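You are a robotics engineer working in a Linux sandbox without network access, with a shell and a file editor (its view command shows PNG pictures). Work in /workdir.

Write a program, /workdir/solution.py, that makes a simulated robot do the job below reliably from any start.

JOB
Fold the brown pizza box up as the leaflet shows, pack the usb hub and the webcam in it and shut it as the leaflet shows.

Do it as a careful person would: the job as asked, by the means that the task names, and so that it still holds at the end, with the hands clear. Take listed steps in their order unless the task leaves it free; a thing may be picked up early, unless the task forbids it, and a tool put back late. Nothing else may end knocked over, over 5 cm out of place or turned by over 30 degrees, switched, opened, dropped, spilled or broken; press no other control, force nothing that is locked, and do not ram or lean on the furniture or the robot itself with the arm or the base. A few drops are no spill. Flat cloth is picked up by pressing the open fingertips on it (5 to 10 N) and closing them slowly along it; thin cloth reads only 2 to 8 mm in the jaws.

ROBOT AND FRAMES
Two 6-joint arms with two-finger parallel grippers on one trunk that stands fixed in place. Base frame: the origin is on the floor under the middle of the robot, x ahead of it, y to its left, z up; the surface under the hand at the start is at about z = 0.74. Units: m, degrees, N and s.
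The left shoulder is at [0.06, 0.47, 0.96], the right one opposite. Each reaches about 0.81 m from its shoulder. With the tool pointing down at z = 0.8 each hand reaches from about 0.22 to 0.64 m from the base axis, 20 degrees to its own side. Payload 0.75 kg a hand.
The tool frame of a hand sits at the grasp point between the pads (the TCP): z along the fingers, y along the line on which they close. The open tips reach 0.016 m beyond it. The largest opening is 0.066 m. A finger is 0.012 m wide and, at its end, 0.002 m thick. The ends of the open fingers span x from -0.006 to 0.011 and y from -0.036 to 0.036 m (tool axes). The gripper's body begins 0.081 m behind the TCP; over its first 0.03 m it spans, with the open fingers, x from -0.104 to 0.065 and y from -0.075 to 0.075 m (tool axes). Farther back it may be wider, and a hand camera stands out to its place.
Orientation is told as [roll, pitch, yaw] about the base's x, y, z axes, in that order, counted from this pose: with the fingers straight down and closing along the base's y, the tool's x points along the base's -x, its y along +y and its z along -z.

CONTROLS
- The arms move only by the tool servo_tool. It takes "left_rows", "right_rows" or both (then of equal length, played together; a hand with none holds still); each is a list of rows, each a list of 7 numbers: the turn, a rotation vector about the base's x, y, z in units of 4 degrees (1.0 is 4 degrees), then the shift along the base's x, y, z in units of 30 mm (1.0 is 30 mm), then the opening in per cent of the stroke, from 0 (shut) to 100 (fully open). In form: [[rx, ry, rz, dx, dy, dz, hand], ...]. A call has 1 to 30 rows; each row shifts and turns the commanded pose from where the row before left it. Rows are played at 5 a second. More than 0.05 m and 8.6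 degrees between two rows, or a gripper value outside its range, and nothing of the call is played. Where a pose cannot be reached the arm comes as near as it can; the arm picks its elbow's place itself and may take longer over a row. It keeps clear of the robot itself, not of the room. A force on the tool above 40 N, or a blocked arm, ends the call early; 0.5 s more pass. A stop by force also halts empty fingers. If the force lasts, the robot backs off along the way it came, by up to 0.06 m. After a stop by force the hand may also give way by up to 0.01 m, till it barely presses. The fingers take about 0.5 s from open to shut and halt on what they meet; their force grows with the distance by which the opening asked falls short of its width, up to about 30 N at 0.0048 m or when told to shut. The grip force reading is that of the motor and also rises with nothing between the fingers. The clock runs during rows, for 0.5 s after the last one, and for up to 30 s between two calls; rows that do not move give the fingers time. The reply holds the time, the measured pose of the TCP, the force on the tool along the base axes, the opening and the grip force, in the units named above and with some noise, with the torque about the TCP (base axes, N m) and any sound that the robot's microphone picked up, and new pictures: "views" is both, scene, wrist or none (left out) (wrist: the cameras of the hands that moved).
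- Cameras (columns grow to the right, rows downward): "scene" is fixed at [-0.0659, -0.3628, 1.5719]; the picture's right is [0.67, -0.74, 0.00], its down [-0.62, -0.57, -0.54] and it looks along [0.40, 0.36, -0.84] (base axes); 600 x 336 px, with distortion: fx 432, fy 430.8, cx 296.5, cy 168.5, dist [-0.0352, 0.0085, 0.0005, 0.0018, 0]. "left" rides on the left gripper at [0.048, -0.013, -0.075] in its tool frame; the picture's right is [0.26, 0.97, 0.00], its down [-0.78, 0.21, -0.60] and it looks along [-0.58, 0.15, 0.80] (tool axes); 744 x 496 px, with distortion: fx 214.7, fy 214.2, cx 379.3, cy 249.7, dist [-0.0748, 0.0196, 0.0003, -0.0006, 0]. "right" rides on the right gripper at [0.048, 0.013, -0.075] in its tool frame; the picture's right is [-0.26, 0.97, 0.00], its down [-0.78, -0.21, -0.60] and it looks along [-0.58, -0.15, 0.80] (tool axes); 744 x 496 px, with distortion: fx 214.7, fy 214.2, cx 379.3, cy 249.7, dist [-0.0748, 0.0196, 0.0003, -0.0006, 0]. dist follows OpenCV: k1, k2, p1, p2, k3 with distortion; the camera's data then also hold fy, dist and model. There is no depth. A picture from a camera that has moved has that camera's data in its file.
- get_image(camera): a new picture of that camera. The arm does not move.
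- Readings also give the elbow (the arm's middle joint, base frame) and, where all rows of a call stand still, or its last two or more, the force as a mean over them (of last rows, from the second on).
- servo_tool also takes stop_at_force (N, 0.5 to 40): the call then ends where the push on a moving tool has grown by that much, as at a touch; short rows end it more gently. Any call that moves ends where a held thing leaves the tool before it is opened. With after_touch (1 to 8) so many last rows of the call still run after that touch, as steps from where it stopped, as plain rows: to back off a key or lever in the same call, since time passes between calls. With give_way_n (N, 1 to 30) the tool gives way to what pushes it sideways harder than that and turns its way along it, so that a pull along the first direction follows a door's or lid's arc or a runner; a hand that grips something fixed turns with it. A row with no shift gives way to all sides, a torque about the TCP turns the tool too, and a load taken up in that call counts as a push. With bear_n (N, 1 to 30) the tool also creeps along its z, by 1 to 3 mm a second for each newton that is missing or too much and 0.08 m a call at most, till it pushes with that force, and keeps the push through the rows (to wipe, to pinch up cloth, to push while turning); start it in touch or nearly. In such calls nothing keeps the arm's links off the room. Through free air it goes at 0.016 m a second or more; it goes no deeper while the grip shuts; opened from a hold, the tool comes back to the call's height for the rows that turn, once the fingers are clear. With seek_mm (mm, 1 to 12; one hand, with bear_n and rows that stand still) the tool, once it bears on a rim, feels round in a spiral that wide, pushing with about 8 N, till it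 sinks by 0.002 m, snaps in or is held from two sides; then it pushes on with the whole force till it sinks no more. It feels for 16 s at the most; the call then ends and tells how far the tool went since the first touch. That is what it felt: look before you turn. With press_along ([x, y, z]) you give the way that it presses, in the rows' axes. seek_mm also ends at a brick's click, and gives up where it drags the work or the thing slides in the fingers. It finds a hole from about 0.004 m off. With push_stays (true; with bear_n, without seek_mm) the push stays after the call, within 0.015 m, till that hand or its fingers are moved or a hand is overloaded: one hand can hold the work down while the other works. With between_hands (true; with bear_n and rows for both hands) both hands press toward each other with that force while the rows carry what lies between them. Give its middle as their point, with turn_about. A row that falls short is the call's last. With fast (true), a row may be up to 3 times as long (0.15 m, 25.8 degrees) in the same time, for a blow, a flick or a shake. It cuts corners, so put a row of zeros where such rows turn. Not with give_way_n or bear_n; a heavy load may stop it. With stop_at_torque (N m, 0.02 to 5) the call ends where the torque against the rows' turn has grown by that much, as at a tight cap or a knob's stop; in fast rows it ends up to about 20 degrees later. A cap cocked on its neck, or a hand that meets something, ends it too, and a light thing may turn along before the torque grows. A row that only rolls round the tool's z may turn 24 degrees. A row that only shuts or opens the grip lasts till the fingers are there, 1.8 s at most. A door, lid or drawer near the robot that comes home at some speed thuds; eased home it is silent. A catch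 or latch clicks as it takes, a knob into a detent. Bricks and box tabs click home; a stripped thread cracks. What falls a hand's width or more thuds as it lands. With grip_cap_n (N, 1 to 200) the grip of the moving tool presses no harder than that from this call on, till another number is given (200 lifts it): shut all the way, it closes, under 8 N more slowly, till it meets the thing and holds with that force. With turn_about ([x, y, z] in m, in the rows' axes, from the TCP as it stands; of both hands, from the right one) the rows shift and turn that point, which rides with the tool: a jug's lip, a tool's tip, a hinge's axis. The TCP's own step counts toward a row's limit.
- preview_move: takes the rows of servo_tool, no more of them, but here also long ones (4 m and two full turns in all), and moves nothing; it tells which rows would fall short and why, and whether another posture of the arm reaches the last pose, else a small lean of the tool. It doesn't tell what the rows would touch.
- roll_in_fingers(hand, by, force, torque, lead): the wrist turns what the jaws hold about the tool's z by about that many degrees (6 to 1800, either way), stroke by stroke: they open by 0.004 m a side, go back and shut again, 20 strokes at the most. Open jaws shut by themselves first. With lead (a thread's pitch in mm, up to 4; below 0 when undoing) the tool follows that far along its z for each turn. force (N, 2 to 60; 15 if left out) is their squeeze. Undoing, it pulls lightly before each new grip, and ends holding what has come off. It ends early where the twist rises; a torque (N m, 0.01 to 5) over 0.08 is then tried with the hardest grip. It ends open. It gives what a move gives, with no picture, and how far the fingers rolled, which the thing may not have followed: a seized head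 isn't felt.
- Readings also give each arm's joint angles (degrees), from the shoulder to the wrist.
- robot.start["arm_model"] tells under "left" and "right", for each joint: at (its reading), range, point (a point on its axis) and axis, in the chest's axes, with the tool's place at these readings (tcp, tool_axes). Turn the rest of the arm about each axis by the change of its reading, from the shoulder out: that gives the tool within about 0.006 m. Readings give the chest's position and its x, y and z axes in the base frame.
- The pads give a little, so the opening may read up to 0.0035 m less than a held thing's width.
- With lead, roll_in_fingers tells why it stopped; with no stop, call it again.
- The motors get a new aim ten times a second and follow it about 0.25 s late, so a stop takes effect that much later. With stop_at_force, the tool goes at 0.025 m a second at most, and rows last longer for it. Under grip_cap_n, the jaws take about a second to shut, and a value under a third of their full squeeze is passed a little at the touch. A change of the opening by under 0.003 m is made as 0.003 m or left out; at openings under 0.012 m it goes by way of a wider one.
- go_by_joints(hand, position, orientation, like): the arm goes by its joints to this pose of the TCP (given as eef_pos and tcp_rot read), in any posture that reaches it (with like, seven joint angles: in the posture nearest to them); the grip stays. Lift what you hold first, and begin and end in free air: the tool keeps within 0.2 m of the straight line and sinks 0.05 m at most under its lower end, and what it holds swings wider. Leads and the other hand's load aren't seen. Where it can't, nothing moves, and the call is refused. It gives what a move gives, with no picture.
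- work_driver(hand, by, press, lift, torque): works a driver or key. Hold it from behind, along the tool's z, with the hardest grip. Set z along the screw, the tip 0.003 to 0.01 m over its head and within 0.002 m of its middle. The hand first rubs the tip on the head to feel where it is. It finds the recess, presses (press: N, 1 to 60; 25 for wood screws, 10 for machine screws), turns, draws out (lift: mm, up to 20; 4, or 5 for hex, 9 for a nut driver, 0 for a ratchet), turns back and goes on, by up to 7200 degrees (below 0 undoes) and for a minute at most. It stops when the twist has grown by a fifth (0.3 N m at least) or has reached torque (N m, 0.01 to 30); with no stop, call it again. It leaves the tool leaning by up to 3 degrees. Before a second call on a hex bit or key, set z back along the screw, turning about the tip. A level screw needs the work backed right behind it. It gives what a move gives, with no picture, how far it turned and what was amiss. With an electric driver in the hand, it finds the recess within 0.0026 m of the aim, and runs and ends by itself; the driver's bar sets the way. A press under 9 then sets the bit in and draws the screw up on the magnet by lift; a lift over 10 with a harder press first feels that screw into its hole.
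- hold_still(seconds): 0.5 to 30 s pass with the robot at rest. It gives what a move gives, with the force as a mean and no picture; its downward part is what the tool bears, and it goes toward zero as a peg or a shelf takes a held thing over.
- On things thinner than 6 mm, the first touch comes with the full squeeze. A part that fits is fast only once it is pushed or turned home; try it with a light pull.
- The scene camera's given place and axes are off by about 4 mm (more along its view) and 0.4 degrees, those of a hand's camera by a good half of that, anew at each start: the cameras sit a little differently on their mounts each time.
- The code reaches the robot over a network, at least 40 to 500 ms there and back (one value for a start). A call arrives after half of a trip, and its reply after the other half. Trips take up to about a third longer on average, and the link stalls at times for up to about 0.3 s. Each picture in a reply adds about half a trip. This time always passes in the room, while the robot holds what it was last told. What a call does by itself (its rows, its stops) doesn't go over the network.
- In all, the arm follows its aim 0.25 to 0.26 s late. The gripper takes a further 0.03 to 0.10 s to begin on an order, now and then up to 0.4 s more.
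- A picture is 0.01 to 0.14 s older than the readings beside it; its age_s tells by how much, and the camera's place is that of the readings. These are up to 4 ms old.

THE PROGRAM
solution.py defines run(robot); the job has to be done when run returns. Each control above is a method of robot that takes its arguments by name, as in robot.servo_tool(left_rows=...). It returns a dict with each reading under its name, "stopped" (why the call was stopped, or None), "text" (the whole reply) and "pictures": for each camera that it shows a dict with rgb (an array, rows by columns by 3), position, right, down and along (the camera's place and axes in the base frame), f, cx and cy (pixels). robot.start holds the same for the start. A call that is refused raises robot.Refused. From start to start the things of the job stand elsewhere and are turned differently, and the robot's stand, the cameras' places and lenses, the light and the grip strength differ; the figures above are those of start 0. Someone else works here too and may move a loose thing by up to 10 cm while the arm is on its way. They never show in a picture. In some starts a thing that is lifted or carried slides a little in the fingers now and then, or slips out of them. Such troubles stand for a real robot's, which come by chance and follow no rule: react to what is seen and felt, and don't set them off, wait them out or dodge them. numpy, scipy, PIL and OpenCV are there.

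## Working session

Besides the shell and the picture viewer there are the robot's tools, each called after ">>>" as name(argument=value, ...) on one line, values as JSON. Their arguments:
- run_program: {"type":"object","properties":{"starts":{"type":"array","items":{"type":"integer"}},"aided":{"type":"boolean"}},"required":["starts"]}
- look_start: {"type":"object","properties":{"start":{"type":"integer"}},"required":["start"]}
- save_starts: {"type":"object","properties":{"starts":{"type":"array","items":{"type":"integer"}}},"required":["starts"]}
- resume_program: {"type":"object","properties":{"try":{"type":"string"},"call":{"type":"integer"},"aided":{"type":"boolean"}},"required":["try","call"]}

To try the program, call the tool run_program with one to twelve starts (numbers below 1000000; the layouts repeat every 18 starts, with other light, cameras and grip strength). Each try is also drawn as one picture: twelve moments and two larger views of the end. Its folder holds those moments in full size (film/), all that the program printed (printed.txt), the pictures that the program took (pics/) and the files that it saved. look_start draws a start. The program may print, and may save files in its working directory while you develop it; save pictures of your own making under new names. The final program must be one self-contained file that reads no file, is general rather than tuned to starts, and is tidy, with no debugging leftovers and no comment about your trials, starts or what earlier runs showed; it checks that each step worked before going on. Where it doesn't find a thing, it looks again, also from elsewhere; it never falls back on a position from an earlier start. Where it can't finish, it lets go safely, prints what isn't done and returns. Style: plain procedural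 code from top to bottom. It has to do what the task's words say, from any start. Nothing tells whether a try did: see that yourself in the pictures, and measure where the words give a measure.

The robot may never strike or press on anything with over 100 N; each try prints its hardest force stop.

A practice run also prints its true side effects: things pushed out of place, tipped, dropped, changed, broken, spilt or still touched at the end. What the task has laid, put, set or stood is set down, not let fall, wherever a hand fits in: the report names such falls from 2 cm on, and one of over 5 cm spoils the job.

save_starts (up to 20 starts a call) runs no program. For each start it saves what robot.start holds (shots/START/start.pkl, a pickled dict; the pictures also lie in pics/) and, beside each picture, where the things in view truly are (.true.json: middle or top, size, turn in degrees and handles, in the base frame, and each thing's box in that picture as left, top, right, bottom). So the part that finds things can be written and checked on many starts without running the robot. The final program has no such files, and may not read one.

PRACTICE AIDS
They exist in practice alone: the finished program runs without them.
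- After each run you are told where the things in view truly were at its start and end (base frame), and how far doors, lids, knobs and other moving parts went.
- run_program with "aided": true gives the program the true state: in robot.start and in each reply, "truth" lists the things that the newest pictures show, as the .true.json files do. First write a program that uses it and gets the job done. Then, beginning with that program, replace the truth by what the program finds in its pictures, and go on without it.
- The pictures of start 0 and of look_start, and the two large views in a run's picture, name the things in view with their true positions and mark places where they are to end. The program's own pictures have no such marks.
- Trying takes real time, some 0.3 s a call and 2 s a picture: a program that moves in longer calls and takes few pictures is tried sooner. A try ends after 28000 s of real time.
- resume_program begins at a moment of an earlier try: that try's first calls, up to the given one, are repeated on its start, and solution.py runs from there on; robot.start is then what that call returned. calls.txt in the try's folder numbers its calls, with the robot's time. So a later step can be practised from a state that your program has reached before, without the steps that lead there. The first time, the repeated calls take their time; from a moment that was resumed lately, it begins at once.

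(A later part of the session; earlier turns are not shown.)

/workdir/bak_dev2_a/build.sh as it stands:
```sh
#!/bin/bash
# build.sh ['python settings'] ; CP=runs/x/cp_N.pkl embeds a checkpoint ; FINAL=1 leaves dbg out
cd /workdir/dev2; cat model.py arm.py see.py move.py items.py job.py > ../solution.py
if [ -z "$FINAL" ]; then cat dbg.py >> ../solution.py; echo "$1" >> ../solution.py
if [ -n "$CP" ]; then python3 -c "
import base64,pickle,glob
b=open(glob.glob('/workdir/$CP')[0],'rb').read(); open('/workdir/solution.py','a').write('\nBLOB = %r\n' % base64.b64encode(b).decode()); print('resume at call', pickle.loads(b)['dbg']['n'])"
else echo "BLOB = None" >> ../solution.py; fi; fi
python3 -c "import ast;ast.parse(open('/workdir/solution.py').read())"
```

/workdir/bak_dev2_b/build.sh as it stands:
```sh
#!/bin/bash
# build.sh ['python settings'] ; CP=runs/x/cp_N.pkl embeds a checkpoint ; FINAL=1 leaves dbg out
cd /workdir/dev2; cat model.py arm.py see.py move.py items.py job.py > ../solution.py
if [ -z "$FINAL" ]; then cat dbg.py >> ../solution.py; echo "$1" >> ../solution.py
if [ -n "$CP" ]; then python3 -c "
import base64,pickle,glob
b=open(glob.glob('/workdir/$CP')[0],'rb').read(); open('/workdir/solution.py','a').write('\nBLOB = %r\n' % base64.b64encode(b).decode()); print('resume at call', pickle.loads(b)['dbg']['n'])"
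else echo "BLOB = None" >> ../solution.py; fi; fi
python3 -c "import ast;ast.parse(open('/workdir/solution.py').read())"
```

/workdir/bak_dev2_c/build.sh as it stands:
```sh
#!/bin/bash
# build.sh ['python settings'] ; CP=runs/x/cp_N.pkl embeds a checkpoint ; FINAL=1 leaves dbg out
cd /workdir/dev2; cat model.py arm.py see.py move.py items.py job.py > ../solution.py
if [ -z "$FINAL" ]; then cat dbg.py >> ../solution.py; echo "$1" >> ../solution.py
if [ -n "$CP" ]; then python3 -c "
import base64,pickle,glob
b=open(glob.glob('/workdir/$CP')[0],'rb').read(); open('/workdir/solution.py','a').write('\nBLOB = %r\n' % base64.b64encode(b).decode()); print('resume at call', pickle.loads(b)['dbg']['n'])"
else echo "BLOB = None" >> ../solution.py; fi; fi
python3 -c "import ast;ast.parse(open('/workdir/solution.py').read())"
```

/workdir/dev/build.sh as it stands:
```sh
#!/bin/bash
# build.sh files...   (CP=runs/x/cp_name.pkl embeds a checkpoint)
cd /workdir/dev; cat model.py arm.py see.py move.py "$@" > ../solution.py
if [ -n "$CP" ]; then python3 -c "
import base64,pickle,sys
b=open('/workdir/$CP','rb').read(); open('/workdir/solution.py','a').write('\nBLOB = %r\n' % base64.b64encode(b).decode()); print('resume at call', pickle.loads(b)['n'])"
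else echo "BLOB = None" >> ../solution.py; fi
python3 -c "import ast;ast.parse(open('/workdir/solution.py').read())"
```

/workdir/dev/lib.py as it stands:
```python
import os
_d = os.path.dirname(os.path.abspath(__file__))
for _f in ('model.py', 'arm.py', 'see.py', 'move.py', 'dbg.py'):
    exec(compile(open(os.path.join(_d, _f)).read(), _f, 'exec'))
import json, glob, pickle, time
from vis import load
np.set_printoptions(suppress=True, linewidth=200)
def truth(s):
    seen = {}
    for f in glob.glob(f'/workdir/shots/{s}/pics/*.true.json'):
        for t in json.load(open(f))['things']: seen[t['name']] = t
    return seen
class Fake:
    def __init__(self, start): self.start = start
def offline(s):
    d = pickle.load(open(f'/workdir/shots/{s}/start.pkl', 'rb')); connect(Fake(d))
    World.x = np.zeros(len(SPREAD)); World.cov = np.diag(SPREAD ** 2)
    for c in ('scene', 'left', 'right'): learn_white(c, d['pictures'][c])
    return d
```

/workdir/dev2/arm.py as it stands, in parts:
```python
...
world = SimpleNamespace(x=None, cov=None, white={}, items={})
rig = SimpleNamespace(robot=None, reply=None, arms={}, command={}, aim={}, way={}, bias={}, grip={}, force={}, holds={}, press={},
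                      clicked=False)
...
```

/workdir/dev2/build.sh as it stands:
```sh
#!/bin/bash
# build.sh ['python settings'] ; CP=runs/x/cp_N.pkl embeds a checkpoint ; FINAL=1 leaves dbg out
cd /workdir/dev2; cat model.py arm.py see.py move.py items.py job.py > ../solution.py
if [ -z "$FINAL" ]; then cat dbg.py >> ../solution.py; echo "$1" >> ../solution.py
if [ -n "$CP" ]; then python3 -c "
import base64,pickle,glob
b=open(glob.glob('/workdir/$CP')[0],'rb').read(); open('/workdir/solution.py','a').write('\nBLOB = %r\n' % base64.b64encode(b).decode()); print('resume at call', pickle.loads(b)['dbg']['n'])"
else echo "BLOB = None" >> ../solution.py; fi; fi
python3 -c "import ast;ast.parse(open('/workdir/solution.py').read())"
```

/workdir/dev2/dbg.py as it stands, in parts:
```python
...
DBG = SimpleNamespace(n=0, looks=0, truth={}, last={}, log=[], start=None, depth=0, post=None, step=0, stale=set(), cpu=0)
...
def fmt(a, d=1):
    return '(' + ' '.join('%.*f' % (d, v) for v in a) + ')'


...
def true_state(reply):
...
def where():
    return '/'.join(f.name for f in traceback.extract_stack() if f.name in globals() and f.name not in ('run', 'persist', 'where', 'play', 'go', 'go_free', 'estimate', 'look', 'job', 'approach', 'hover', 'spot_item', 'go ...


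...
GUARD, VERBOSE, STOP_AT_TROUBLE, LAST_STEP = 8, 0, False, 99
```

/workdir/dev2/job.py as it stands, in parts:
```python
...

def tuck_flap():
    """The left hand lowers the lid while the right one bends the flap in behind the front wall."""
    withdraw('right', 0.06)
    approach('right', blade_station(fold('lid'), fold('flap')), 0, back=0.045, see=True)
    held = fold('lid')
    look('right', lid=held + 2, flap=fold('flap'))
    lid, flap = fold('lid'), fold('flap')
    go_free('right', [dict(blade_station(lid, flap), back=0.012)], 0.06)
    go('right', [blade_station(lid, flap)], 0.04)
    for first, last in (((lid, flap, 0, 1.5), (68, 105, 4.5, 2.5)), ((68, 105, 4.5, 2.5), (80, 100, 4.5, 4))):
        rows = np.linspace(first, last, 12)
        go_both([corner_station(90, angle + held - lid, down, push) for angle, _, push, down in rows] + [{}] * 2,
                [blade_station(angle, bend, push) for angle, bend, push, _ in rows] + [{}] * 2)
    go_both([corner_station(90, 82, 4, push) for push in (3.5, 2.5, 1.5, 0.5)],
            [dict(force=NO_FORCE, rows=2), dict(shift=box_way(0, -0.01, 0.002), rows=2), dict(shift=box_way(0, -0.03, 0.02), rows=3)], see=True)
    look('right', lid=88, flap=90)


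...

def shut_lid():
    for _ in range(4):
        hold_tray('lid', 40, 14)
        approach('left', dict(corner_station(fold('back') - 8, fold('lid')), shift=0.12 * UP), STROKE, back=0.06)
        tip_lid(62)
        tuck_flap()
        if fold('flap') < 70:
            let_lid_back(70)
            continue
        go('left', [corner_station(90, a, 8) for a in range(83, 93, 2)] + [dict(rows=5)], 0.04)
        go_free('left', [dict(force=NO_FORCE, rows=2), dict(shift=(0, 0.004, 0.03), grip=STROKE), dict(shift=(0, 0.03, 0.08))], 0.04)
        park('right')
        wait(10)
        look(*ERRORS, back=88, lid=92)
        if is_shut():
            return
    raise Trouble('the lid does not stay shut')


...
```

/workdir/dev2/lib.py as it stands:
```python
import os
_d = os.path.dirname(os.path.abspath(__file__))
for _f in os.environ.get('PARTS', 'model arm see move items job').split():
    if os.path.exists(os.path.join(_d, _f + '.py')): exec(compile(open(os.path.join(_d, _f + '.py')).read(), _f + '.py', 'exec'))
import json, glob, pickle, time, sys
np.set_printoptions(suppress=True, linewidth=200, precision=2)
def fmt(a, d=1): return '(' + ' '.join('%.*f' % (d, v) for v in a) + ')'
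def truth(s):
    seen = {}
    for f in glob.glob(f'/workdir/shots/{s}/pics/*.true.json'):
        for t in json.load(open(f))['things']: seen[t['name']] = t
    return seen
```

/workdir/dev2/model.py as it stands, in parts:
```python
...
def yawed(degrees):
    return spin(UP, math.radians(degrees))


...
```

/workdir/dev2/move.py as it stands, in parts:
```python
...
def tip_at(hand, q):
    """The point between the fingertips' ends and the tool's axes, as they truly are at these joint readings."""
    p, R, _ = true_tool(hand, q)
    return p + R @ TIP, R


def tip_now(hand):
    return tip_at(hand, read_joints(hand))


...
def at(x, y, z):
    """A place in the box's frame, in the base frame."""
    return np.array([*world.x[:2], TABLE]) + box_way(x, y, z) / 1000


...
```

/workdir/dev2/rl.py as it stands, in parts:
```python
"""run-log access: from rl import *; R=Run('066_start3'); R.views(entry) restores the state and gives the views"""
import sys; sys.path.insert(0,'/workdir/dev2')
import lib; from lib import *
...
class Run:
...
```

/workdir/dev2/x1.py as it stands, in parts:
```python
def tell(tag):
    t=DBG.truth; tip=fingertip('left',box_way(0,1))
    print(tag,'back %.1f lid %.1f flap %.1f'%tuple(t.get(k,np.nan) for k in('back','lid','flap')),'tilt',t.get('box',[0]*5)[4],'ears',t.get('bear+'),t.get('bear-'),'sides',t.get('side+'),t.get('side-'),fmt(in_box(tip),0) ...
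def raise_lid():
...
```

View /workdir/my/a.png

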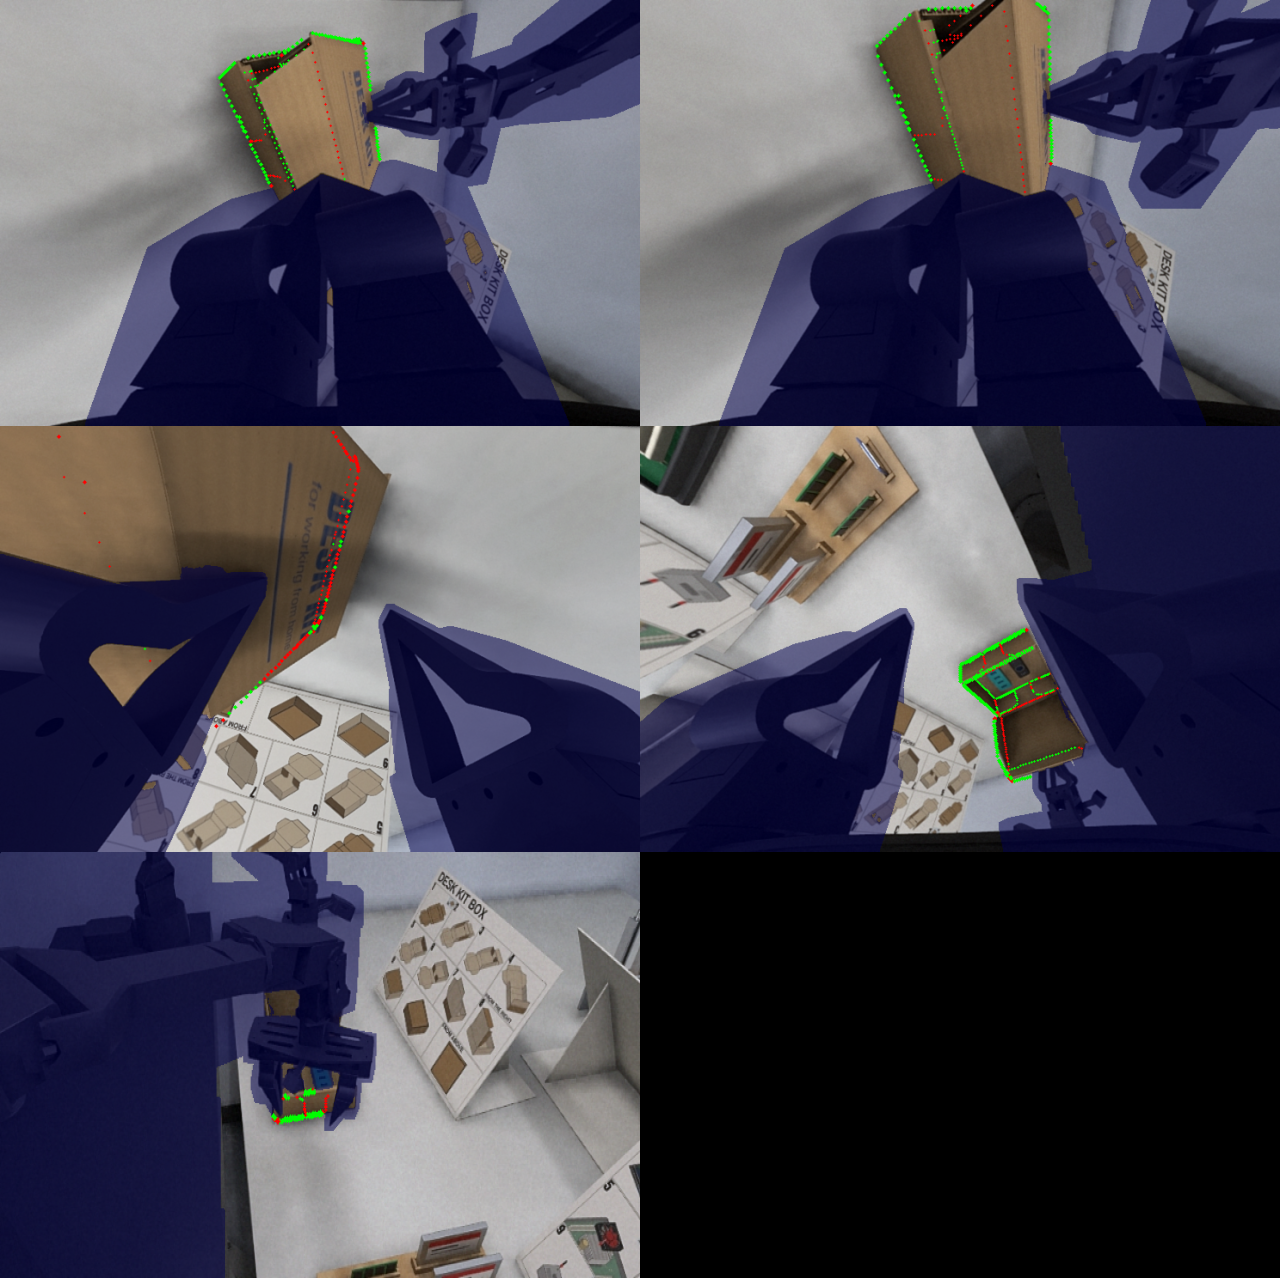

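```bash
cd /workdir/dev2; cat > /tmp/r2.py <<'E'
import sys; sys.path.insert(0,'/workdir/dev2')
from rl import *
import glob,os
for d in sorted(sum([glob.glob('/workdir/runs/%s_start*'%n) for n in sys.argv[1:]],[])):
    try: R=Run(os.path.basename(d))
    except Exception as x: continue
    o=os.path.basename(d)[4:].replace('start',''); tip=None; pre=None; seen={}; n=0
    for e in R.log:
        if e['kind']=='look':
            if 'shut_lid' not in e['where'] and 't_lid/tip' not in e['where']: seen.update(e['truth'])
            if e['where'].endswith('tuck_flap') and n<2:
                t=e['truth']; n+=1
                if n==1:
                    o+=' ears %.0f,%.0f b%.0f l%.0f w%.0f,%.0f'%tuple(seen.get(k,np.nan) for k in ('bear+','bear-','back','lid','wing+','wing-'))
                    rig.reply=tip['reply']; world.x=tip['x']; B=yawed(world.x[2]).T; t0,_=tip_now('left'); ta,_=tip_at('left',tip['hands']['left']['aim'])
                    o+=' off%s F%s'%(fmt(B@(t0-ta)*1000,0),fmt(B@tip['reply']['left_contact_force'],0))
                o+=' | b%.0f l%.0f f%.0f e%.0f,%.0f'%tuple(t.get(k,np.nan) for k in ('back','lid','flap','bear+','bear-'))
        elif e['kind']=='move' and e['where'].endswith('shut_lid/tip_lid') and n==0: tip=e
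    print(o)
E
python3 /tmp/r2.py 072 073 074 075
```

```text
19
22 ears 89,89 b28 l30 w92,93 off(-1 1 -3) F(-6 7 6) | b90 l63 f63 e90,90 | b87 l89 f90 e90,89
26 ears 87,90 b22 l30 w92,92 off(-0 1 -1) F(-6 9 10) | b90 l62 f63 e90,90 | b87 l87 f91 e90,90
28 ears 89,85 b35 l34 w92,92 off(1 1 -1) F(-9 12 14) | b90 l66 f52 e90,90 | b88 l94 f86 e89,89
33
35
30 ears 92,93 b30 l32 w93,92 off(-1 2 -2) F(-9 11 11) | b91 l65 f62 e93,93 | b87 l90 f89 e89,89
34 ears 91,92 b38 l27 w92,92 off(2 3 1) F(-7 8 10) | b90 l63 f58 e91,92 | b87 l90 f89 e89,89
37 ears 91,92 b31 l31 w92,92 off(0 3 -3) F(-11 14 12) | b91 l65 f56 e93,93 | b87 l90 f89 e90,91
46 ears 93,91 b30 l30 w92,92 off(-2 -0 -2) F(-4 7 7) | b90 l65 f62 e93,91 | b87 l89 f90 e89,89
51 ears 94,93 b36 l30 w92,91 off(1 2 -1) F(-6 8 8) | b91 l63 f61 e94,93 | b87 l89 f90 e89,89
53
36
39 ears 94,92 b20 l29 w92,92 off(-2 -2 3) F(-9 11 12) | b91 l61 f63 e94,nan | b87 l86 f91 e89,89
41 ears 90,94 b40 l28 w92,92 off(4 2 1) F(-11 16 18) | b91 l64 f48 e92,94 | b87 l92 f88 e90,90
42 ears 91,93 b26 l32 w92,92 off(0 0 2) F(-11 15 16) | b91 l63 f57 e93,93 | b87 l87 f91 e89,89
43 ears 93,91 b37 l32 w92,92 off(-2 7 -5) F(-8 13 14) | b91 l68 f49 e93,92 | b88 l94 f86 e90,90
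53 ears 93,92 b31 l30 w92,92 off(-1 -1 1) F(-8 9 9) | b90 l62 f63 e93,92 | b87 l87 f91 e89,89
54 ears 91,92 b34 l24 w93,93 off(1 6 -4) F(-9 11 12) | b90 l65 f56 e91,92 | b88 l92 f87 e90,90
56 ears 90,93 b34 l26 w92,91 off(3 7 -3) F(-11 16 17) | b91 l66 f48 e93,93 | b88 l94 f86 e90,90
58 ears 92,93 b27 l30 w93,92 off(-2 2 -4) F(-5 4 5) | b91 l65 f64 e92,93 | b87 l89 f90 e89,89
62 ears 89,93 b36 l26 w92,92 off(-1 7 -5) F(-10 13 15) | b91 l67 f48 e92,93 | b88 l94 f86 e90,90
63 ears 91,91 b32 l31 w92,92 off(-4 1 -2) F(-7 9 8) | b90 l64 f50 e91,91 | b87 l86 f92 e89,89
65 ears 91,92 b22 l30 w92,92 off(2 1 2) F(-9 16 19) | b91 l64 f51 e94,94 | b87 l88 f90 e89,89
67 ears 92,92 b29 l33 w92,91 off(-1 0 -1) F(-11 14 13) | b90 l64 f55 e92,92 | b87 l87 f91 e89,89
68 ears 90,95 b35 l28 w93,93 off(-2 11 -3) F(-12 17 20) | b91 l66 f49 e94,95 | b91 l72 f90 e108,108
```

```bash
cd /workdir/runs/075_start68; ls film; cat printed.txt | tail -3; grep -n "" calls.txt | sed -n 240,256p | cut -c1-150
```

```text
00_0s.png
01_55s.png
02_93s.png
03_155s.png
04_239s.png
05_384s.png
06_526s.png
07_678s.png
08_767s.png
09_864s.png
10_909s.png
11_1022s.png
!! #304 TROUBLE a move was cut short: stopped in row 21 (left hand): the force on the tool passed its limit at 43 N  @ persist/shut_lid/tip_lid/go/play
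Stopped, because a move was cut short: stopped in row 21 (left hand): the force on the tool passed its limit at 43 N (the readings are from after the stop); the commanded pose is now the measured one. Not done: shut the lid.
cpu 133 of 167
240:240 809.2 s get_image
241:241 809.6 s get_image
242:242 815.0 s servo_tool
243:243 820.1 s servo_tool
244:244 822.1 s servo_tool
245:245 825.9 s servo_tool
246:246 829.2 s servo_tool
247:247 830.5 s servo_tool
248:248 834.1 s servo_tool
249:249 837.9 s servo_tool
250:250 840.1 s servo_tool
251:251 844.7 s servo_tool
252:252 849.0 s servo_tool
253:253 852.4 s servo_tool
254:254 863.2 s hold_still
255:255 863.5 s get_image
256:256 864.0 s get_image
```

```bash
cd /workdir/dev2; cat > /tmp/x1.py <<'E'
GUARD=0; STOP_AT_TROUBLE=True
_play=play
def play(paths, see=False, **o):
    _play(paths, see, **o)
    keep=rig.reply; t={}
    for c in ('scene','left','right'):
        r=rig.robot.robot.get_image(camera=c); t.update(true_state(r))
    print('#%d'%DBG.n, where()[-14:], ' '.join('%s %.1f'%(h,t[h]) for h in ('back','lid','flap','bear+','bear-','wing+','wing-','side+','side-') if h in t), fmt(np.array(t.get('box',[0]*5))*(1000,1000,1000,1,1),1))
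    if DBG.n>=251: raise SystemExit
E
CP='runs/075_start68/cp_9.pkl' ./build.sh "$(cat /tmp/x1.py)"
```

```text
resume at call 237
```

>>> resume_program(try="075_start68", call=237, aided=true)

```text
start 68: the program ran to its end; ended at 862 s after 47 calls; force stops 1, the hardest at 40 N; side effects: kit lid is still touched; picture: runs/076_start68/film.png
truly, at the start (base frame, m): brown pizza box middle [0.44, 0.017, 0.741], turned 12.0 degrees; usb hub middle [0.568, -0.232, 0.748], turned -82.0 degrees; brown pizza box inside top [0.44, 0.019, 0.743], turned 12.0 degrees; webcam middle [0.344, -0.219, 0.749], turned 72.0 degrees; memory module middle [0.388, -0.348, 0.769], turned -90.0 degrees; wireless card middle [0.325, -0.37, 0.77], turned -90.0 degrees; brown pizza box left side middle [0.336, -0.005, 0.741], turned to -0.0 degrees (shut 90.0, open 0.0); brown pizza box left back ear middle [0.313, 0.099, 0.741], turned to 0.0 degrees (shut 90.0, open 0.0); memory module middle [0.388, -0.392, 0.769], turned -90.0 degrees; brown pizza box left front ear middle [0.358, -0.11, 0.741], turned to -0.0 degrees (shut 90.0, open 0.0); hard disk middle [0.505, -0.348, 0.789], turned -90.0 degrees; brown pizza box inner wall middle [0.475, -0.144, 0.741], turned to -0.0 degrees (shut 90.0, open 0.0); slotted holder middle [0.438, -0.37, 0.754], turned -90.0 degrees; hard disk middle [0.505, -0.392, 0.789], turned -90.0 degrees; brown pizza box wall top middle [0.469, -0.116, 0.741], turned to -0.0 degrees (shut 90.0, open 0.0); brown pizza box back wall middle [0.418, 0.122, 0.741], turned to -0.0 degrees (shut 90.0, open 0.0)
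truly, at the end (base frame, m): brown pizza box middle [0.361, 0.046, 0.741], turned 1.0 degrees; brown pizza box back wall middle [0.36, 0.127, 0.767], turned to 90.7 degrees (shut 90.0, open 0.0); brown pizza box lid flap middle [0.362, -0.047, 0.794], turned to 7.8 degrees (shut 90.0, open 0.0); brown pizza box lid middle [0.361, 0.05, 0.794], turned to 87.8 degrees (shut 90.0, open 0.0); brown pizza box wall top middle [0.362, -0.033, 0.793], turned to 83.8 degrees (shut 90.0, open 0.0); brown pizza box left back ear middle [0.307, 0.121, 0.767], turned to 95.3 degrees (shut 90.0, open 0.0); brown pizza box front wall middle [0.362, -0.036, 0.767], turned to 89.5 degrees (shut 90.0, open 0.0); brown pizza box left lid wing middle [0.285, 0.046, 0.775], turned to 92.7 degrees (shut 90.0, open 0.0); brown pizza box left side middle [0.279, 0.045, 0.767], turned to 89.0 degrees (shut 90.0, open 0.0); brown pizza box right side middle [0.442, 0.047, 0.767], turned to 89.9 degrees (shut 90.0, open 0.0); memory module middle [0.388, -0.348, 0.769], turned -90.0 degrees; hard disk middle [0.505, -0.348, 0.789], turned -90.0 degrees; slotted holder middle [0.438, -0.37, 0.754], turned -90.0 degrees; leaflet middle [0.703, 0.115, 0.873], turned -84.0 degrees; hard disk middle [0.505, -0.392, 0.789], turned -90.0 degrees
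truly, parts that move: brown pizza box left side turns from 90 (shut) to 0 (open) degrees: -0 at the start, -0 to 145.1 on the way, 89 at the end; brown pizza box left back ear turns from 90 (shut) to 0 (open) degrees: 0 at the start, -24.9 to 167.4 on the way, 95.3 at the end; brown pizza box left front ear turns from 90 (shut) to 0 (open) degrees: -0 at the start, -24.9 to 162 on the way, 90.9 at the end; brown pizza box inner wall turns from 90 (shut) to 0 (open) degrees: -0 at the start, -0 to 107.6 on the way, 96.5 at the end; brown pizza box wall top turns from 90 (shut) to 0 (open) degrees: -0 at the start, -0.2 to 97.2 on the way, 83.8 at the end; brown pizza box back wall turns from 90 (shut) to 0 (open) degrees: -0 at the start, -0.2 to 91.2 on the way, 90.7 at the end; brown pizza box front wall turns from 90 (shut) to 0 (open) degrees: -0 at the start, -0.3 to 90.7 on the way, 89.5 at the end; brown pizza box right front ear turns from 90 (shut) to 0 (open) degrees: -0 at the start, -56.6 to 160.3 on the way, 89.6 at the end
#238 shut_lid back 35.4 lid 28.4 flap 61.6 bear+ 89.7 bear- 94.7 wing+ 92.7 wing- 93.1 side+ 90.0 side- 88.9 (353.0 48.0 741.0 0.0 0.0)
#239 tip_lid/aim_at back 35.4 lid 28.4 flap 61.6 bear+ 89.7 bear- 94.7 wing+ 92.7 wing- 93.1 side+ 90.0 side- 88.9 (353.0 48.0 741.0 0.0 0.0)
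#243 ut_lid/tip_lid back 90.8 lid 58.4 flap 62.4 bear+ 97.2 bear- 97.8 wing+ 92.7 wing- 93.1 side+ 90.0 side- 88.9 (353.0 48.0 741.0 0.0 0.0)
#244 _flap/withdraw back 90.6 lid 66.5 flap 48.6 bear+ 94.9 bear- 95.5 wing+ 92.7 wing- 93.1 side+ 90.0 side- 88.9 (355.0 47.0 741.0 0.0 0.0)
#245 _lid/tuck_flap back 90.6 lid 67.0 flap 48.6 bear- 95.5 wing- 93.1 side+ 90.0 side- 88.9 (355.0 46.0 741.0 0.0 0.0)
 ! #245 L88 tuck_flap flap 61 T49
#246 _lid/tuck_flap back 90.6 lid 68.0 flap 48.6 bear- 95.1 wing- 93.1 side- 88.9 (355.0 46.0 741.0 0.0 0.0)
#247 _lid/tuck_flap back 90.5 lid 68.3 flap 59.0 bear- 95.1 wing- 93.1 side- 88.9 (355.0 46.0 741.0 0.0 0.0)
#248 _lid/tuck_flap back 86.0 lid 77.9 flap 83.7 bear- 89.3 wing- 92.9 side- 88.9 (354.0 48.0 741.0 0.0 0.0)
#249 _lid/tuck_flap back 91.2 lid 72.1 flap 92.1 bear- 109.3 wing- 92.7 side- 88.9 (355.0 49.0 741.0 0.0 0.0)
#250 _lid/tuck_flap back 91.1 lid 72.4 flap 89.2 bear- 108.2 wing+ 92.5 wing- 92.7 side- 88.9 (361.0 46.0 741.0 1.0 0.0)
 ! #250 L89 tuck_flap bear- 93 T110~
#251 shut_lid back 90.7 lid 87.8 flap 7.9 bear- 95.3 wing- 92.7 side+ 89.9 side- 89.0 (361.0 46.0 741.0 1.0 0.0)
cpu 7 of 11
```

```bash
cd /workdir/dev2; cat > /tmp/r3.py <<'E'
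import sys; sys.path.insert(0,'/workdir/dev2')
from rl import *
import glob,os
for d in sorted(sum([glob.glob('/workdir/runs/%s_start*'%n) for n in sys.argv[1:]],[])):
    try: R=Run(os.path.basename(d))
    except Exception as x: continue
    o=os.path.basename(d)[9:]; n=0; tip=None
    def show(e):
        rig.reply=e['reply']; world.x=e['x']; B=yawed(world.x[2]).T; t0,_=tip_now('left'); ta,_=tip_at('left',e['hands']['left']['aim'])
        return ' |%s%s%s'%(fmt((B@(t0-at(0,0,0))*1000)[1:],0),fmt((B@(t0-ta)*1000)[1:],0),fmt((B@e['reply']['left_contact_force'])[1:],0))
    for e in R.log:
        if e['kind']=='move' and e['where'].endswith('shut_lid/tip_lid') and n==0: tip=e
        if e['kind']=='look' and e['where'].endswith('tuck_flap') and n==0: o+=show(tip)+' l%.0f'%e['truth'].get('lid',0)
        if e['kind']=='move' and e['where'].endswith('tuck_flap') and len(e['hands'])==2 and n<3:
            n+=1; o+=show(e)
            if n<3: o+=' r%s'%fmt((yawed(world.x[2]).T@(tip_now('right')[0]-at(0,0,0))*1000)[1:],0)
    if n: print(o)
E
python3 /tmp/r3.py 073 074 075
```

```text
30 |(60 59)(2 -2)(11 11) l65 |(56 53)(-1 -6)(9 2) r(-64 88) |(53 48)(-2 -6)(9 4) r(-66 59) |(53 46)(-2 -6)(2 2)
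34 |(61 63)(3 1)(8 10) l63 |(57 56)(1 -3)(8 1) r(-63 88) |(55 50)(1 -3)(7 4) r(-67 58) |(56 47)(2 -5)(3 4)
37 |(61 59)(3 -3)(14 12) l65 |(56 54)(-1 -5)(8 3) r(-65 87) |(52 49)(-3 -5)(9 6) r(-68 59) |(53 45)(-1 -6)(3 4)
46 |(57 59)(-0 -2)(7 7) l65 |(54 56)(-3 -4)(9 3) r(-62 88) |(49 51)(-5 -3)(8 5) r(-66 58) |(49 48)(-5 -4)(3 4)
51 |(60 60)(2 -1)(8 8) l63 |(56 55)(-0 -4)(8 1) r(-65 88) |(54 50)(-1 -3)(8 5) r(-68 59) |(54 47)(0 -5)(2 5)
39 |(56 64)(-2 3)(11 12) l61 |(50 58)(-6 0)(9 4) r(-61 87) |(47 54)(-7 1)(6 5) r(-65 58) |(49 50)(-5 -1)(3 4)
41 |(60 62)(2 1)(16 18) l64 |(57 54)(-0 -6)(9 4) r(-64 87) |(55 49)(-0 -5)(7 4) r(-67 57) |(56 44)(2 -7)(1 3)
42 |(58 63)(0 2)(15 16) l63 |(53 57)(-3 -3)(8 5) r(-63 86) |(49 51)(-6 -2)(7 4) r(-67 57) |(48 48)(-6 -3)(1 5)
43 |(64 57)(7 -5)(13 14) l68 |(58 53)(0 -9)(2 1) r(-62 89) |(57 47)(2 -8)(6 4) r(-67 59) |(57 42)(3 -9)(2 3)
53 |(57 62)(-1 1)(9 9) l62 |(54 58)(-3 -1)(9 5) r(-62 88) |(48 52)(-6 -1)(8 3) r(-66 56) |(49 49)(-5 -3)(2 4)
54 |(64 57)(6 -4)(11 12) l65 |(59 52)(2 -7)(6 3) r(-64 87) |(57 47)(2 -7)(7 4) r(-68 58) |(58 43)(4 -8)(2 5)
56 |(65 59)(7 -3)(16 17) l66 |(58 52)(1 -8)(9 5) r(-65 89) |(56 45)(1 -10)(7 5) r(-69 60) |(57 42)(2 -10)(1 5)
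58 |(60 57)(2 -4)(4 5) l65 |(57 56)(-0 -4)(8 3) r(-63 88) |(53 50)(-1 -4)(8 4) r(-66 59) |(52 47)(-2 -5)(3 4)
62 |(65 56)(7 -5)(13 15) l67 |(59 52)(1 -9)(8 6) r(-64 87) |(57 46)(2 -10)(6 5) r(-69 57) |(58 41)(4 -10)(3 8)
63 |(59 59)(1 -2)(9 8) l64 |(55 56)(-2 -3)(7 3) r(-63 87) |(50 52)(-5 -2)(8 3) r(-67 58) |(50 50)(-4 -2)(-2 4)
65 |(59 63)(1 2)(16 19) l64 |(53 55)(-3 -4)(8 5) r(-65 88) |(49 50)(-6 -3)(6 4) r(-67 59) |(49 47)(-5 -5)(5 4)
67 |(58 61)(0 -1)(14 13) l64 |(54 56)(-3 -4)(8 3) r(-65 87) |(49 51)(-6 -3)(9 5) r(-68 59) |(48 49)(-6 -3)(1 5)
68 |(69 58)(11 -3)(17 20) l66 |(62 50)(4 -10)(9 6) r(-64 89) |(60 55)(5 0)(18 24) r(-76 58) |(57 59)(3 7)(14 26)
```

```bash
cd /workdir/dev2; cat see.py
```

```text
# ---------------------------------------------------------------- pictures


def project(cam, points):
    d = np.asarray(points, float) - cam['position']
    z = d @ cam['along']
    x, y = d @ cam['right'] / np.maximum(z, 1e-4), d @ cam['down'] / np.maximum(z, 1e-4)
    k1, k2, p1, p2, k3 = cam['dist']
    r2 = np.minimum(x * x + y * y, 9)
    s = 1 + r2 * (k1 + r2 * (k2 + r2 * k3))
    u = x * s + 2 * p1 * x * y + p2 * (r2 + 2 * x * x)
    v = y * s + 2 * p2 * x * y + p1 * (r2 + 2 * y * y)
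    uv = np.stack([cam['f'] * u + cam['cx'], cam['fy'] * v + cam['cy']], -1)
    return np.where(((z < 0.005) | (r2 >= 9))[..., None], -1e4, uv)


def rays_of(cam, uv):
    K = np.array([[cam['f'], 0, cam['cx']], [0, cam['fy'], cam['cy']], [0, 0, 1.0]])
    xy = cv2.undistortPointsIter(np.asarray(uv, float).reshape(-1, 1, 2), K, np.asarray(cam['dist'], float), None, None,
                                 (cv2.TERM_CRITERIA_COUNT, 12, 0)).reshape(-1, 2)
    return xy[:, :1] * cam['right'] + xy[:, 1:] * cam['down'] + cam['along']


def sample(image, uv):
    flat = uv.reshape(-1, uv.shape[-2], 2).astype(np.float32)
    out = cv2.remap(image, flat[..., 0], flat[..., 1], cv2.INTER_LINEAR, borderMode=cv2.BORDER_CONSTANT, borderValue=0)
    return out.reshape(uv.shape[:-1])


def pixel_grid(cam, step):
    rows, columns = cam['rgb'].shape[:2]
    return np.mgrid[2:columns:step, 2:rows:step].reshape(2, -1).T


def on_plane(cam, uv, height):
    """Where the rays through these pixels come down to a height."""
    rays = rays_of(cam, uv)
    return cam['position'] + rays * ((height - cam['position'][2]) / np.minimum(rays[:, 2:], -1e-3))


def table_colour(cam):
    """The colour of the bright parts of the table before the robot."""
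    uv = pixel_grid(cam, 5)
    spot = on_plane(cam, uv, TABLE)
    near = (spot[:, 0] > 0.15) & (spot[:, 0] < 0.65) & (np.abs(spot[:, 1] - 0.1) < 0.5)
    colour = cv2.blur(cam['rgb'], (5, 5))[uv[:, 1], uv[:, 0]][near | (near.sum() < 500)].astype(float) + 1
    return np.median(colour[colour[:, 2] >= np.percentile(colour[:, 2], 85)], 0)


def true_camera(view):
    """The camera as estimated; 'levers' tells how each of its errors turns and shifts it."""
    e = world.x[ERRORS[view['name']]]
    if view['name'] == 'scene':
        place, axes = view['position'] + e[3:], from_rotvec(e[:3]) @ np.array([view['right'], view['down'], view['along']]).T
        levers = np.eye(6)
    else:
        p, R, J = true_tool(view['name'], view['q'])
        place, axes = p + R @ (view['mount'][:, 0] + e[15:18]), R @ from_rotvec(e[12:15]) @ view['mount'][:, 1:]
        eye, none, shoulder = np.eye(3), np.zeros((3, 3)), rig.arms[view['name']].points[1]
        levers = np.block([[J[3:], eye, none, R, none, eye, none],
                           [J[:3] + np.cross(J[3:].T, place - p).T, np.cross(eye, place - shoulder).T, eye, none, R,
                            np.cross(eye, place - p).T, eye]])
    return dict(view, position=place, right=axes[:, 0], down=axes[:, 1], along=axes[:, 2], levers=levers)


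def robot_mask(view):
    """The pixels of a picture that the robot's own hands, arms and platform may cover."""
    cam, (rows, columns) = true_camera(view), view['light'].shape
    platform = (on_plane(cam, pixel_grid(cam, 4), PLATFORM[1])[:, 0] < PLATFORM[0]) & (cam['position'][2] > PLATFORM[1])
    mask = cv2.resize(platform.reshape(-1, len(range(2, rows, 4))).T.astype(np.uint8), (columns, rows))
    cube = np.array(block(-0.04, 0.04, -0.04, 0.04, -0.04, 0.04))
    for hand in HANDS:
        q = read_joints(hand)
        (p, R, _), joints = true_tool(hand, q), forward(hand, q)[3]
        parts = [p + part @ R.T for part in hand_parts(opening(hand))]
        links = [np.r_[joints[a] + cube, joints[b] + cube] for a, b in ((1, 2), (2, 4))]
        for part in parts[:6] if hand == view['name'] else parts + links:
            uv = project(cam, np.concatenate([part + t * (part[:, None] - part) for t in (0.0, 0.15, 0.3, 0.5)]).reshape(-1, 3))
            if np.sum(uv[:, 0] > -1e4) > 2:
                cv2.fillConvexPoly(mask, cv2.convexHull(uv[uv[:, 0] > -1e4].astype(np.int32)), 1)
    return cv2.dilate(mask, np.ones((7, 7))) > 0


def cardness(tint, light):
    """+1 on card, -1 on bright grey, 0 where it is too dark to tell."""
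    return np.clip((tint / (light + 2) - 0.2) / 0.12, -1, 1) * np.clip((light - 30) / 14, 0, 1)


def prepare(name, cam):
    """A camera's picture with maps of how light and how brown each pixel is, and of what the robot leaves open."""
    rgb = cv2.GaussianBlur(cam['rgb'].astype(np.float32), (0, 0), 0.8) * (190 / world.white[name]).astype(np.float32)
    view = dict(cam, name=name, balanced=rgb, tint=rgb[..., 0] - rgb[..., 2], light=rgb.mean(2))
    if name in HANDS:
        p, R = read_pose(name)
        view['q'] = read_joints(name)
        view['mount'] = R.T @ np.array([cam['position'] - p, cam['right'], cam['down'], cam['along']]).T
    card = cardness(view['tint'], view['light'])
    view['open'] = (~robot_mask(view) | (card > 0.9)).astype(np.float32)
    view['card'] = card * view['open']
    return view


def views_of(*cameras):
    """The pictures of the last reply, and new ones where it has none."""
    pictures = dict(rig.reply.get('pictures') or {})
    for name in cameras:
        if name not in pictures:
            pictures.update(rig.robot.get_image(camera=name)['pictures'])
    rig.reply = dict(rig.reply, pictures=pictures)
    return [prepare(name, pictures[name]) for name in cameras]


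FINGER_OUTLINE = np.array([(-12.57, 2.87, -19), (-0.79, -0.23, 15.52), (9.0, 0.2, 16.56), (16.27, 15.09, -19)]) / 1000


def seat_camera(view):
    """Finds how a hand's camera sits on its mount from the outline of the open fingers in its picture."""
    shares = (np.linspace(0.05, 0.9, 12), np.linspace(0.25, 0.75, 5), np.linspace(0.1, 0.95, 12))
    half_gap = opening(view['name']) / 2000
    half = np.array([(a + (b - a) * t + (0, half_gap, 0), (b - a) / np.linalg.norm(b - a))
                     for a, b, ts in zip(FINGER_OUTLINE, FINGER_OUTLINE[1:], shares) for t in ts])
    points, along = np.r_[half, half * (1, -1, 1)].transpose(1, 0, 2)
    middles = np.sign(points) * (0, half_gap + 0.003, 0) + (0.004, 0, 0)
    spread, e = HAND_SPREAD[12:18], np.zeros(6)

    def pixels(e, points):
        right, down, ahead = (from_rotvec(e[:3]) @ view['mount'][:, 1:]).T
        return project(dict(view, position=view['mount'][:, 0] + e[3:], right=right, down=down, along=ahead), points)
    for reach in (14, 10, 6, 4, 3, 3):
        uv = pixels(e, points)
        normal = (pixels(e, points + 0.001 * along) - uv)[:, ::-1] * (1, -1)
        normal *= (np.sign(np.sum((uv - pixels(e, middles)) * normal, 1)) / np.linalg.norm(normal, axis=1))[:, None]
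        offsets = np.arange(-reach, reach + 0.1, 0.25)
        light = sample(view['light'], uv[:, None] + normal[:, None] * offsets[:, None])
        rise = light[:, 4:] - light[:, :-4]
        J = np.stack([np.sum((pixels(e + 1e-5 * k, points) - uv) * normal, 1) / 1e-5 for k in np.eye(6)], 1)
        miss = offsets[2:-2][rise.argmax(1)]
        offset, sure = miss + J @ e, np.clip((rise.max(1) - 4) / 8, 0, 1)
        for scale in (reach, reach / 2, max(reach / 4, 0.7)):
            weight = sure / (1 + (miss / scale) ** 2) ** 2
            cov = np.linalg.inv(np.diag(spread ** -2.0) + J.T @ (J * weight[:, None]))
            e = cov @ (J.T @ (weight * offset))
            miss = offset - J @ e
    if np.sum(sure * (np.abs(miss) < 1)) > 0.4 * len(points):
        index = np.arange(12, 18) + ERRORS[view['name']].start
        doubt(index, 0, e)
        world.cov[np.ix_(index, index)] = cov


# ---------------------------------------------------------------- fitting the box's model to pictures

KIND_WEIGHT = np.array([1.0, 0.5, 0.3])
LOST = 0.55


def visible_edges(cam, frames):
    """The model's edge points that this camera sees: panel, place, pixel, outward normal, kind and pixels per mm.

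    Kind 0 stands against something else than card, 1 against card, and 2 is a crease that is nearly flat."""
    Rs, ps = frames
    R, eye = Rs[EDGE_PANEL], cam['position']
    mid = ps[EDGE_PANEL] + np.einsum('nij,nj->ni', R[:, :, :2], EDGE_PLACE)
    along = np.einsum('nij,nj->ni', R[:, :, :2], EDGE_ALONG)
    face = R[:, :, 2] * np.sign(np.einsum('ni,ni->n', R[:, :, 2], eye - mid))[:, None]
    out = np.cross(along, R[:, :, 2])
    crease = EDGE_ACROSS >= 0
    shows_cut = (np.einsum('ni,ni->n', out, eye - mid) > 0) & ~crease
    point = mid + face * np.where(shows_cut, -CARD / 2, CARD / 2)[:, None]
    uv = project(cam, point)
    tangent = project(cam, point + 0.001 * along) - uv
    size = np.linalg.norm(tangent, axis=1)
    normal = np.c_[tangent[:, 1], -tangent[:, 0]] / np.maximum(size, 1e-6)[:, None]
    normal *= np.sign(np.einsum('ni,ni->n', normal, project(cam, point + 0.001 * out) - uv) + 1e-12)[:, None]
    clear = sample(cam['open'], uv[:, None] + normal[:, None] * np.array([-4, 4])[:, None]).min(1) > 0.9
    index = np.flatnonzero(clear & (size > 0.15) & (size < 20))
    if len(index) == 0:
        return index, point[index], uv[index], normal[index], index, size[index]
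    first, reach = cast(frames, eye, mid[index] - 0.0015 * out[index] - eye)
    shown = (first == EDGE_PANEL[index]) | ((1 - reach) * np.linalg.norm(mid[index] - eye, axis=1) < 0.0025)
    beyond, _ = cast(frames, eye, rays_of(cam, uv[index] + 3 * normal[index]))
    bend = np.einsum('ni,ni->n', R[index, :, 2], Rs[EDGE_ACROSS[index], :, 2])
    kind = np.where(beyond < 0, 0, np.where(crease[index] & (bend > 0.95), 2, 1))
    twice = crease[index] & (beyond == EDGE_ACROSS[index]) & (EDGE_ACROSS[index] > EDGE_PANEL[index])
    keep = shown & ~twice
    index = index[keep]
    return EDGE_PANEL[index], point[index], uv[index], normal[index], kind[keep], size[index]


def edge_strength(view, uv, normal, kind, reach):
    """How much the picture looks like each edge, at each whole pixel along its normal."""
    offsets = np.arange(-reach - 4, reach + 5)
    tangent = np.c_[-normal[:, 1], normal[:, 0]]
    spots = uv[:, None, None] + normal[:, None, None] * offsets[:, None] + tangent[:, None, None] * np.array([-2, 0, 2])[:, None, None]
    tint, light, clear = (sample(view[name], spots).mean(1) for name in ('tint', 'light', 'open'))

    def near(a, shift):
        return a[:, 4 + shift:5 + shift + 2 * reach]
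    card = cardness(tint, light) * (clear > 0.9)
    inner, outer = (near(card, -3) + near(card, -4)) / 2, np.minimum.reduce([near(card, k) for k in (2, 3, 4)])
    against_table = (near(tint, -1) - near(tint, 1)) / (0.2 * near(light, -3) + 4) * np.clip(inner * 2, 0, 1) * np.clip(-outer * 2, 0, 1)
    both = np.clip(2 * np.minimum(near(card, -3), near(card, 3)), 0, 1)
    against_card = np.abs(near(light, -1) - near(light, 1)) / (0.1 * near(light, 0) + 3) * both
    line = (np.minimum(near(light, -4), near(light, 4)) - near(light, 0)) / (0.08 * near(light, 0) + 2) * both
    return np.choose(kind[:, None], [against_table, against_card, line])


def match_edges(cam, frames, reach):
    """The visible edge points, with how far along its normal the picture has each of them, and how surely.

    Points that fall on each other, as those of a panel seen edge-on do, share their weight."""
    panel, point, uv, normal, kind, size = visible_edges(cam, frames)
    across, along = (way @ uv.T - np.sum(way * uv, 1)[:, None] for way in (normal, normal[:, ::-1] * (1, -1)))
    weight = KIND_WEIGHT[kind] / np.sum((np.abs(across) < 3) & (np.abs(along) < 2.5 * size), 1)
    offset = sure = np.zeros(0)
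    if len(panel):
        strength = edge_strength(cam, uv, normal, kind, reach + 1)
        offsets = np.arange(-reach, reach + 1)
        peaks = (strength[:, 1:-1] >= strength[:, :-2]) & (strength[:, 1:-1] >= strength[:, 2:])
        best = (np.minimum(strength[:, 1:-1], 1) * peaks * (1 - 0.5 * np.abs(offsets) / reach)).argmax(1)
        rows = np.arange(len(best))
        a, b, c = strength[rows, best], strength[rows, best + 1], strength[rows, best + 2]
        offset = offsets[best] + np.clip(0.5 * (a - c) / np.minimum(a - 2 * b + c, -1e-6), -0.5, 0.5)
        sure = np.clip((b - 0.25) / 0.4, 0, 1) * peaks[rows, best]
    return SimpleNamespace(panel=panel, point=point, uv=uv, normal=normal, kind=kind, weight=weight, offset=offset, sure=sure)


def edge_slopes(cam, frames, edges):
    """How each edge point moves along its normal with each entry of the estimate."""
    Rs, ps = frames
    axes = np.array([R @ (*PANELS[hinge][2], 0) for hinge, R in zip(HINGES, Rs[1:])])
    pivots = np.array([p + R @ (*PANELS[hinge][1], 0) / 1000 for hinge, R, p in zip(HINGES, Rs[1:], ps[1:])])
    point = edges.point
    pull = np.stack([np.einsum('ni,ni->n', project(cam, point + 1e-4 * e) - edges.uv, edges.normal) / 1e-4 for e in np.eye(3)], 1)
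    J = np.zeros((len(point), len(world.x)))
    J[:, :2] = pull[:, :2]
    J[:, 2] = np.radians(np.cross(point - (*world.x[:2], 0), pull)[:, 2])
    J[:, FOLDS] = np.radians(np.einsum('nhi,hi->nh', np.cross(point[:, None] - pivots, pull[:, None]), axes)) * CARRIES[edges.panel]
    J[:, ERRORS[cam['name']]] = -np.c_[np.cross(point - cam['position'], pull), pull] @ cam['levers']
    return J


def fit(views, reaches, guess=None, without=()):
    """Moves the estimate till the model's edges, but for those on some hinges, lie on the pictures'. Gives its covariance."""
    prior, used = world.x.copy(), ~CARRIES[:, [HINGES.index(hinge) for hinge in without]].any(1)
    world.x = world.x if guess is None else guess
    for reach in reaches:
        frames, blocks = frames_now(), []
        for cam in map(true_camera, views):
            edges = match_edges(cam, frames, reach)
            trust = edges.weight * np.array([1, reach <= 8, reach <= 4])[edges.kind] * used[edges.panel]
            blocks.append((edge_slopes(cam, frames, edges), edges.offset, edges.sure * trust))
        J, miss, sure = (np.concatenate(b) for b in zip(*blocks))
        offset = miss + J @ (world.x - prior)
        for scale in (reach, reach / 2, reach / 4, max(reach / 6, 0.8)):
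            weight = sure / (1 + (miss / scale) ** 2) ** 2 / (1 + reach / 3) ** 2
            cov = np.linalg.solve(np.eye(len(prior)) + world.cov @ (J.T @ (J * weight[:, None])), world.cov)
            change = cov @ (J.T @ (weight * offset))
            miss = offset - J @ change
        world.x = prior + change
    return (cov + cov.T) / 2


def coloured_rays(cam, step=8):
    """Rays through the pixels that are clearly card or clearly not, and what each counts when the model covers it."""
    uv = pixel_grid(cam, step)
    card = cam['card'][uv[:, 1], uv[:, 0]]
    return rays_of(cam, uv[np.abs(card) > 0.3]), card[np.abs(card) > 0.3] * step ** 2 / 90


def scan(views, expected):
    """Tries these folds together and one by one, from flat to beyond what is expected, and keeps what the pictures show."""
    cams = [true_camera(view) for view in views]
    rays = [coloured_rays(cam) for cam in cams]
    hoped = np.array(list(expected.values()), float)

    def score(angles):
        frames = frames_now(**dict(zip(expected, angles)))
        if np.min(frames[1][EDGE_PANEL, 2] + np.einsum('ni,ni->n', frames[0][EDGE_PANEL, 2, :2], EDGE_PLACE)) < TABLE - 0.004:
            return -np.inf
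        total = -np.sum(np.minimum(((angles - hoped) / 6) ** 2, 6 + np.abs(angles - hoped) / 15))
        for cam, (ray, worth) in zip(cams, rays):
            edges = match_edges(cam, frames, 4)
            total += worth @ (cast(frames, cam['position'], ray)[0] >= 0)
            total += edges.weight @ (edges.sure * (1 - np.abs(edges.offset) / 8) - 0.3)
        return total
    best = max([hoped * t for t in (np.arange(1.2, -0.01, -0.05) if len(hoped) > 1 else [1])], key=score)
    for unit, hinge in list(zip(np.eye(len(hoped)), expected)) * min(len(hoped), 2):
        lowest = -75 if 'ear' in hinge and expected[hinge] < 20 else -9
        highest = min(expected[hinge] + 15 + 2.5 * math.sqrt(world.cov[slot(hinge), slot(hinge)]), 112)
        best = max([best] + [best + unit * (a - best @ unit) for a in np.arange(highest, lowest, -3)], key=score)
        if PANELS[hinge][0] in expected and 'ear' not in hinge:
            trade = 1.25 * unit - np.eye(len(hoped))[list(expected).index(PANELS[hinge][0])]
            best = max([best + a * trade for a in range(-21, 22, 3)], key=score)
    doubt([slot(hinge) for hinge in expected], 3, best)


def table_map(view, image, height=TABLE, step=0.004):
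    """An image laid onto a level plane; rows run along x from 0, columns along y from -0.5."""
    x, y = np.mgrid[0:0.8:step, -0.5:0.7:step]
    return sample(image, project(true_camera(view), np.stack([x, y, np.full_like(x, height)], -1)))


def find_box(views, yaws):
    """Slides and turns the box's outline over the brown on the table; gives the share that fits, and x, y and yaw."""
    step, half, found = 0.004, 95, []
    maps = [cv2.copyMakeBorder(table_map(view, view['card']), half, half, half, half, cv2.BORDER_CONSTANT, value=0) for view in views]
    for yaw in yaws:
        frames, score = panel_frames((*world.x[:2], yaw), dict(zip(HINGES, world.x[FOLDS]))), 0
        for view, seen in zip(views, maps):
            eye, inside = true_camera(view)['position'], np.zeros((2 * half + 1, 2 * half + 1), np.float32)
            for name, R, p in zip(NAMES, *frames):
                corners = p + np.array(PANELS[name][3]) / 1000 @ R[:, :2].T - eye
                shadow = eye + corners * (eye[2] - TABLE) / np.maximum(-corners[:, 2:], 0.02)
                cv2.fillPoly(inside, [np.round((shadow[:, 1::-1] - world.x[1::-1]) / step + half).astype(np.int32)], 1)
            shape = 2 * inside - cv2.dilate(inside, np.ones((9, 9)))
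            score = score + cv2.matchTemplate(seen, shape, cv2.TM_CCORR) / np.abs(shape).sum()
        i, j = np.unravel_index(score.argmax(), score.shape)
        found.append((score[i, j], (i * step, j * step - 0.5, yaw)))
    return max(found)


def agreement(views):
    """The share of the model's outline that the pictures bear out, and how many of its points they show."""
    edges = [match_edges(true_camera(view), frames_now(), 3) for view in views]
    agrees = np.concatenate([(e.sure * (np.abs(e.offset) < 2.5))[e.kind == 0] for e in edges])
    return agrees.sum() / max(len(agrees), 1), len(agrees)


def estimate(views, moved=None, searched=False, **expected):
    """Updates the estimate from pictures, given where the box and some folds are expected."""
    loosen(BOX, (0.002, 0.002, 1))
    loosen(FOLDS, np.where(np.abs(world.x[FOLDS]) > 2, 1.0, 0.1))
    if moved is not None:
        doubt(BOX, (0.008, 0.008, 4), moved)
    for view in views:
        if view['name'] in HANDS:
            doubt(np.arange(18, 24) + ERRORS[view['name']].start, HAND_SPREAD[18:], 0)
    world.x[[slot(hinge) for hinge in expected]] = list(expected.values())
    prior, guess = world.x.copy(), None
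    if searched:
        guess = prior.copy()
        guess[BOX] = find_box(views, prior[2] + np.arange(-45, 46, 3))[1]
    if expected:
        fit(views, (16, 10, 6, 4), guess, without=expected)
        scan(views, expected)
        prior[[slot(hinge) for hinge in expected]] = [fold(hinge) for hinge in expected]
        guess, world.x = world.x, prior
    world.cov = fit(views, (10, 6, 4, 3, 3) if expected else (16, 10, 6, 4, 3, 3), guess)
    return agreement(views)


def look(*cameras, moved=None, **expected):
    """Measures the box, and searches for it where it is not at its place. Gives the views."""
    views, before = views_of(*cameras), (world.x.copy(), world.cov.copy())
    share, count = estimate(views, moved, **expected)
    if share > LOST or count < 25:
        return views
    views = views_of(*{*cameras, 'scene'})
    world.x, world.cov = before[0].copy(), before[1].copy()
    stayed = estimate(views, moved, **expected)[0], world.x, world.cov
    world.x, world.cov = before
    doubt(BOX, (0.1, 0.1, 30), moved)
    if estimate(views, searched=True, **expected)[0] < stayed[0] + 0.1:
        world.x, world.cov = stayed[1:]
    return views
```

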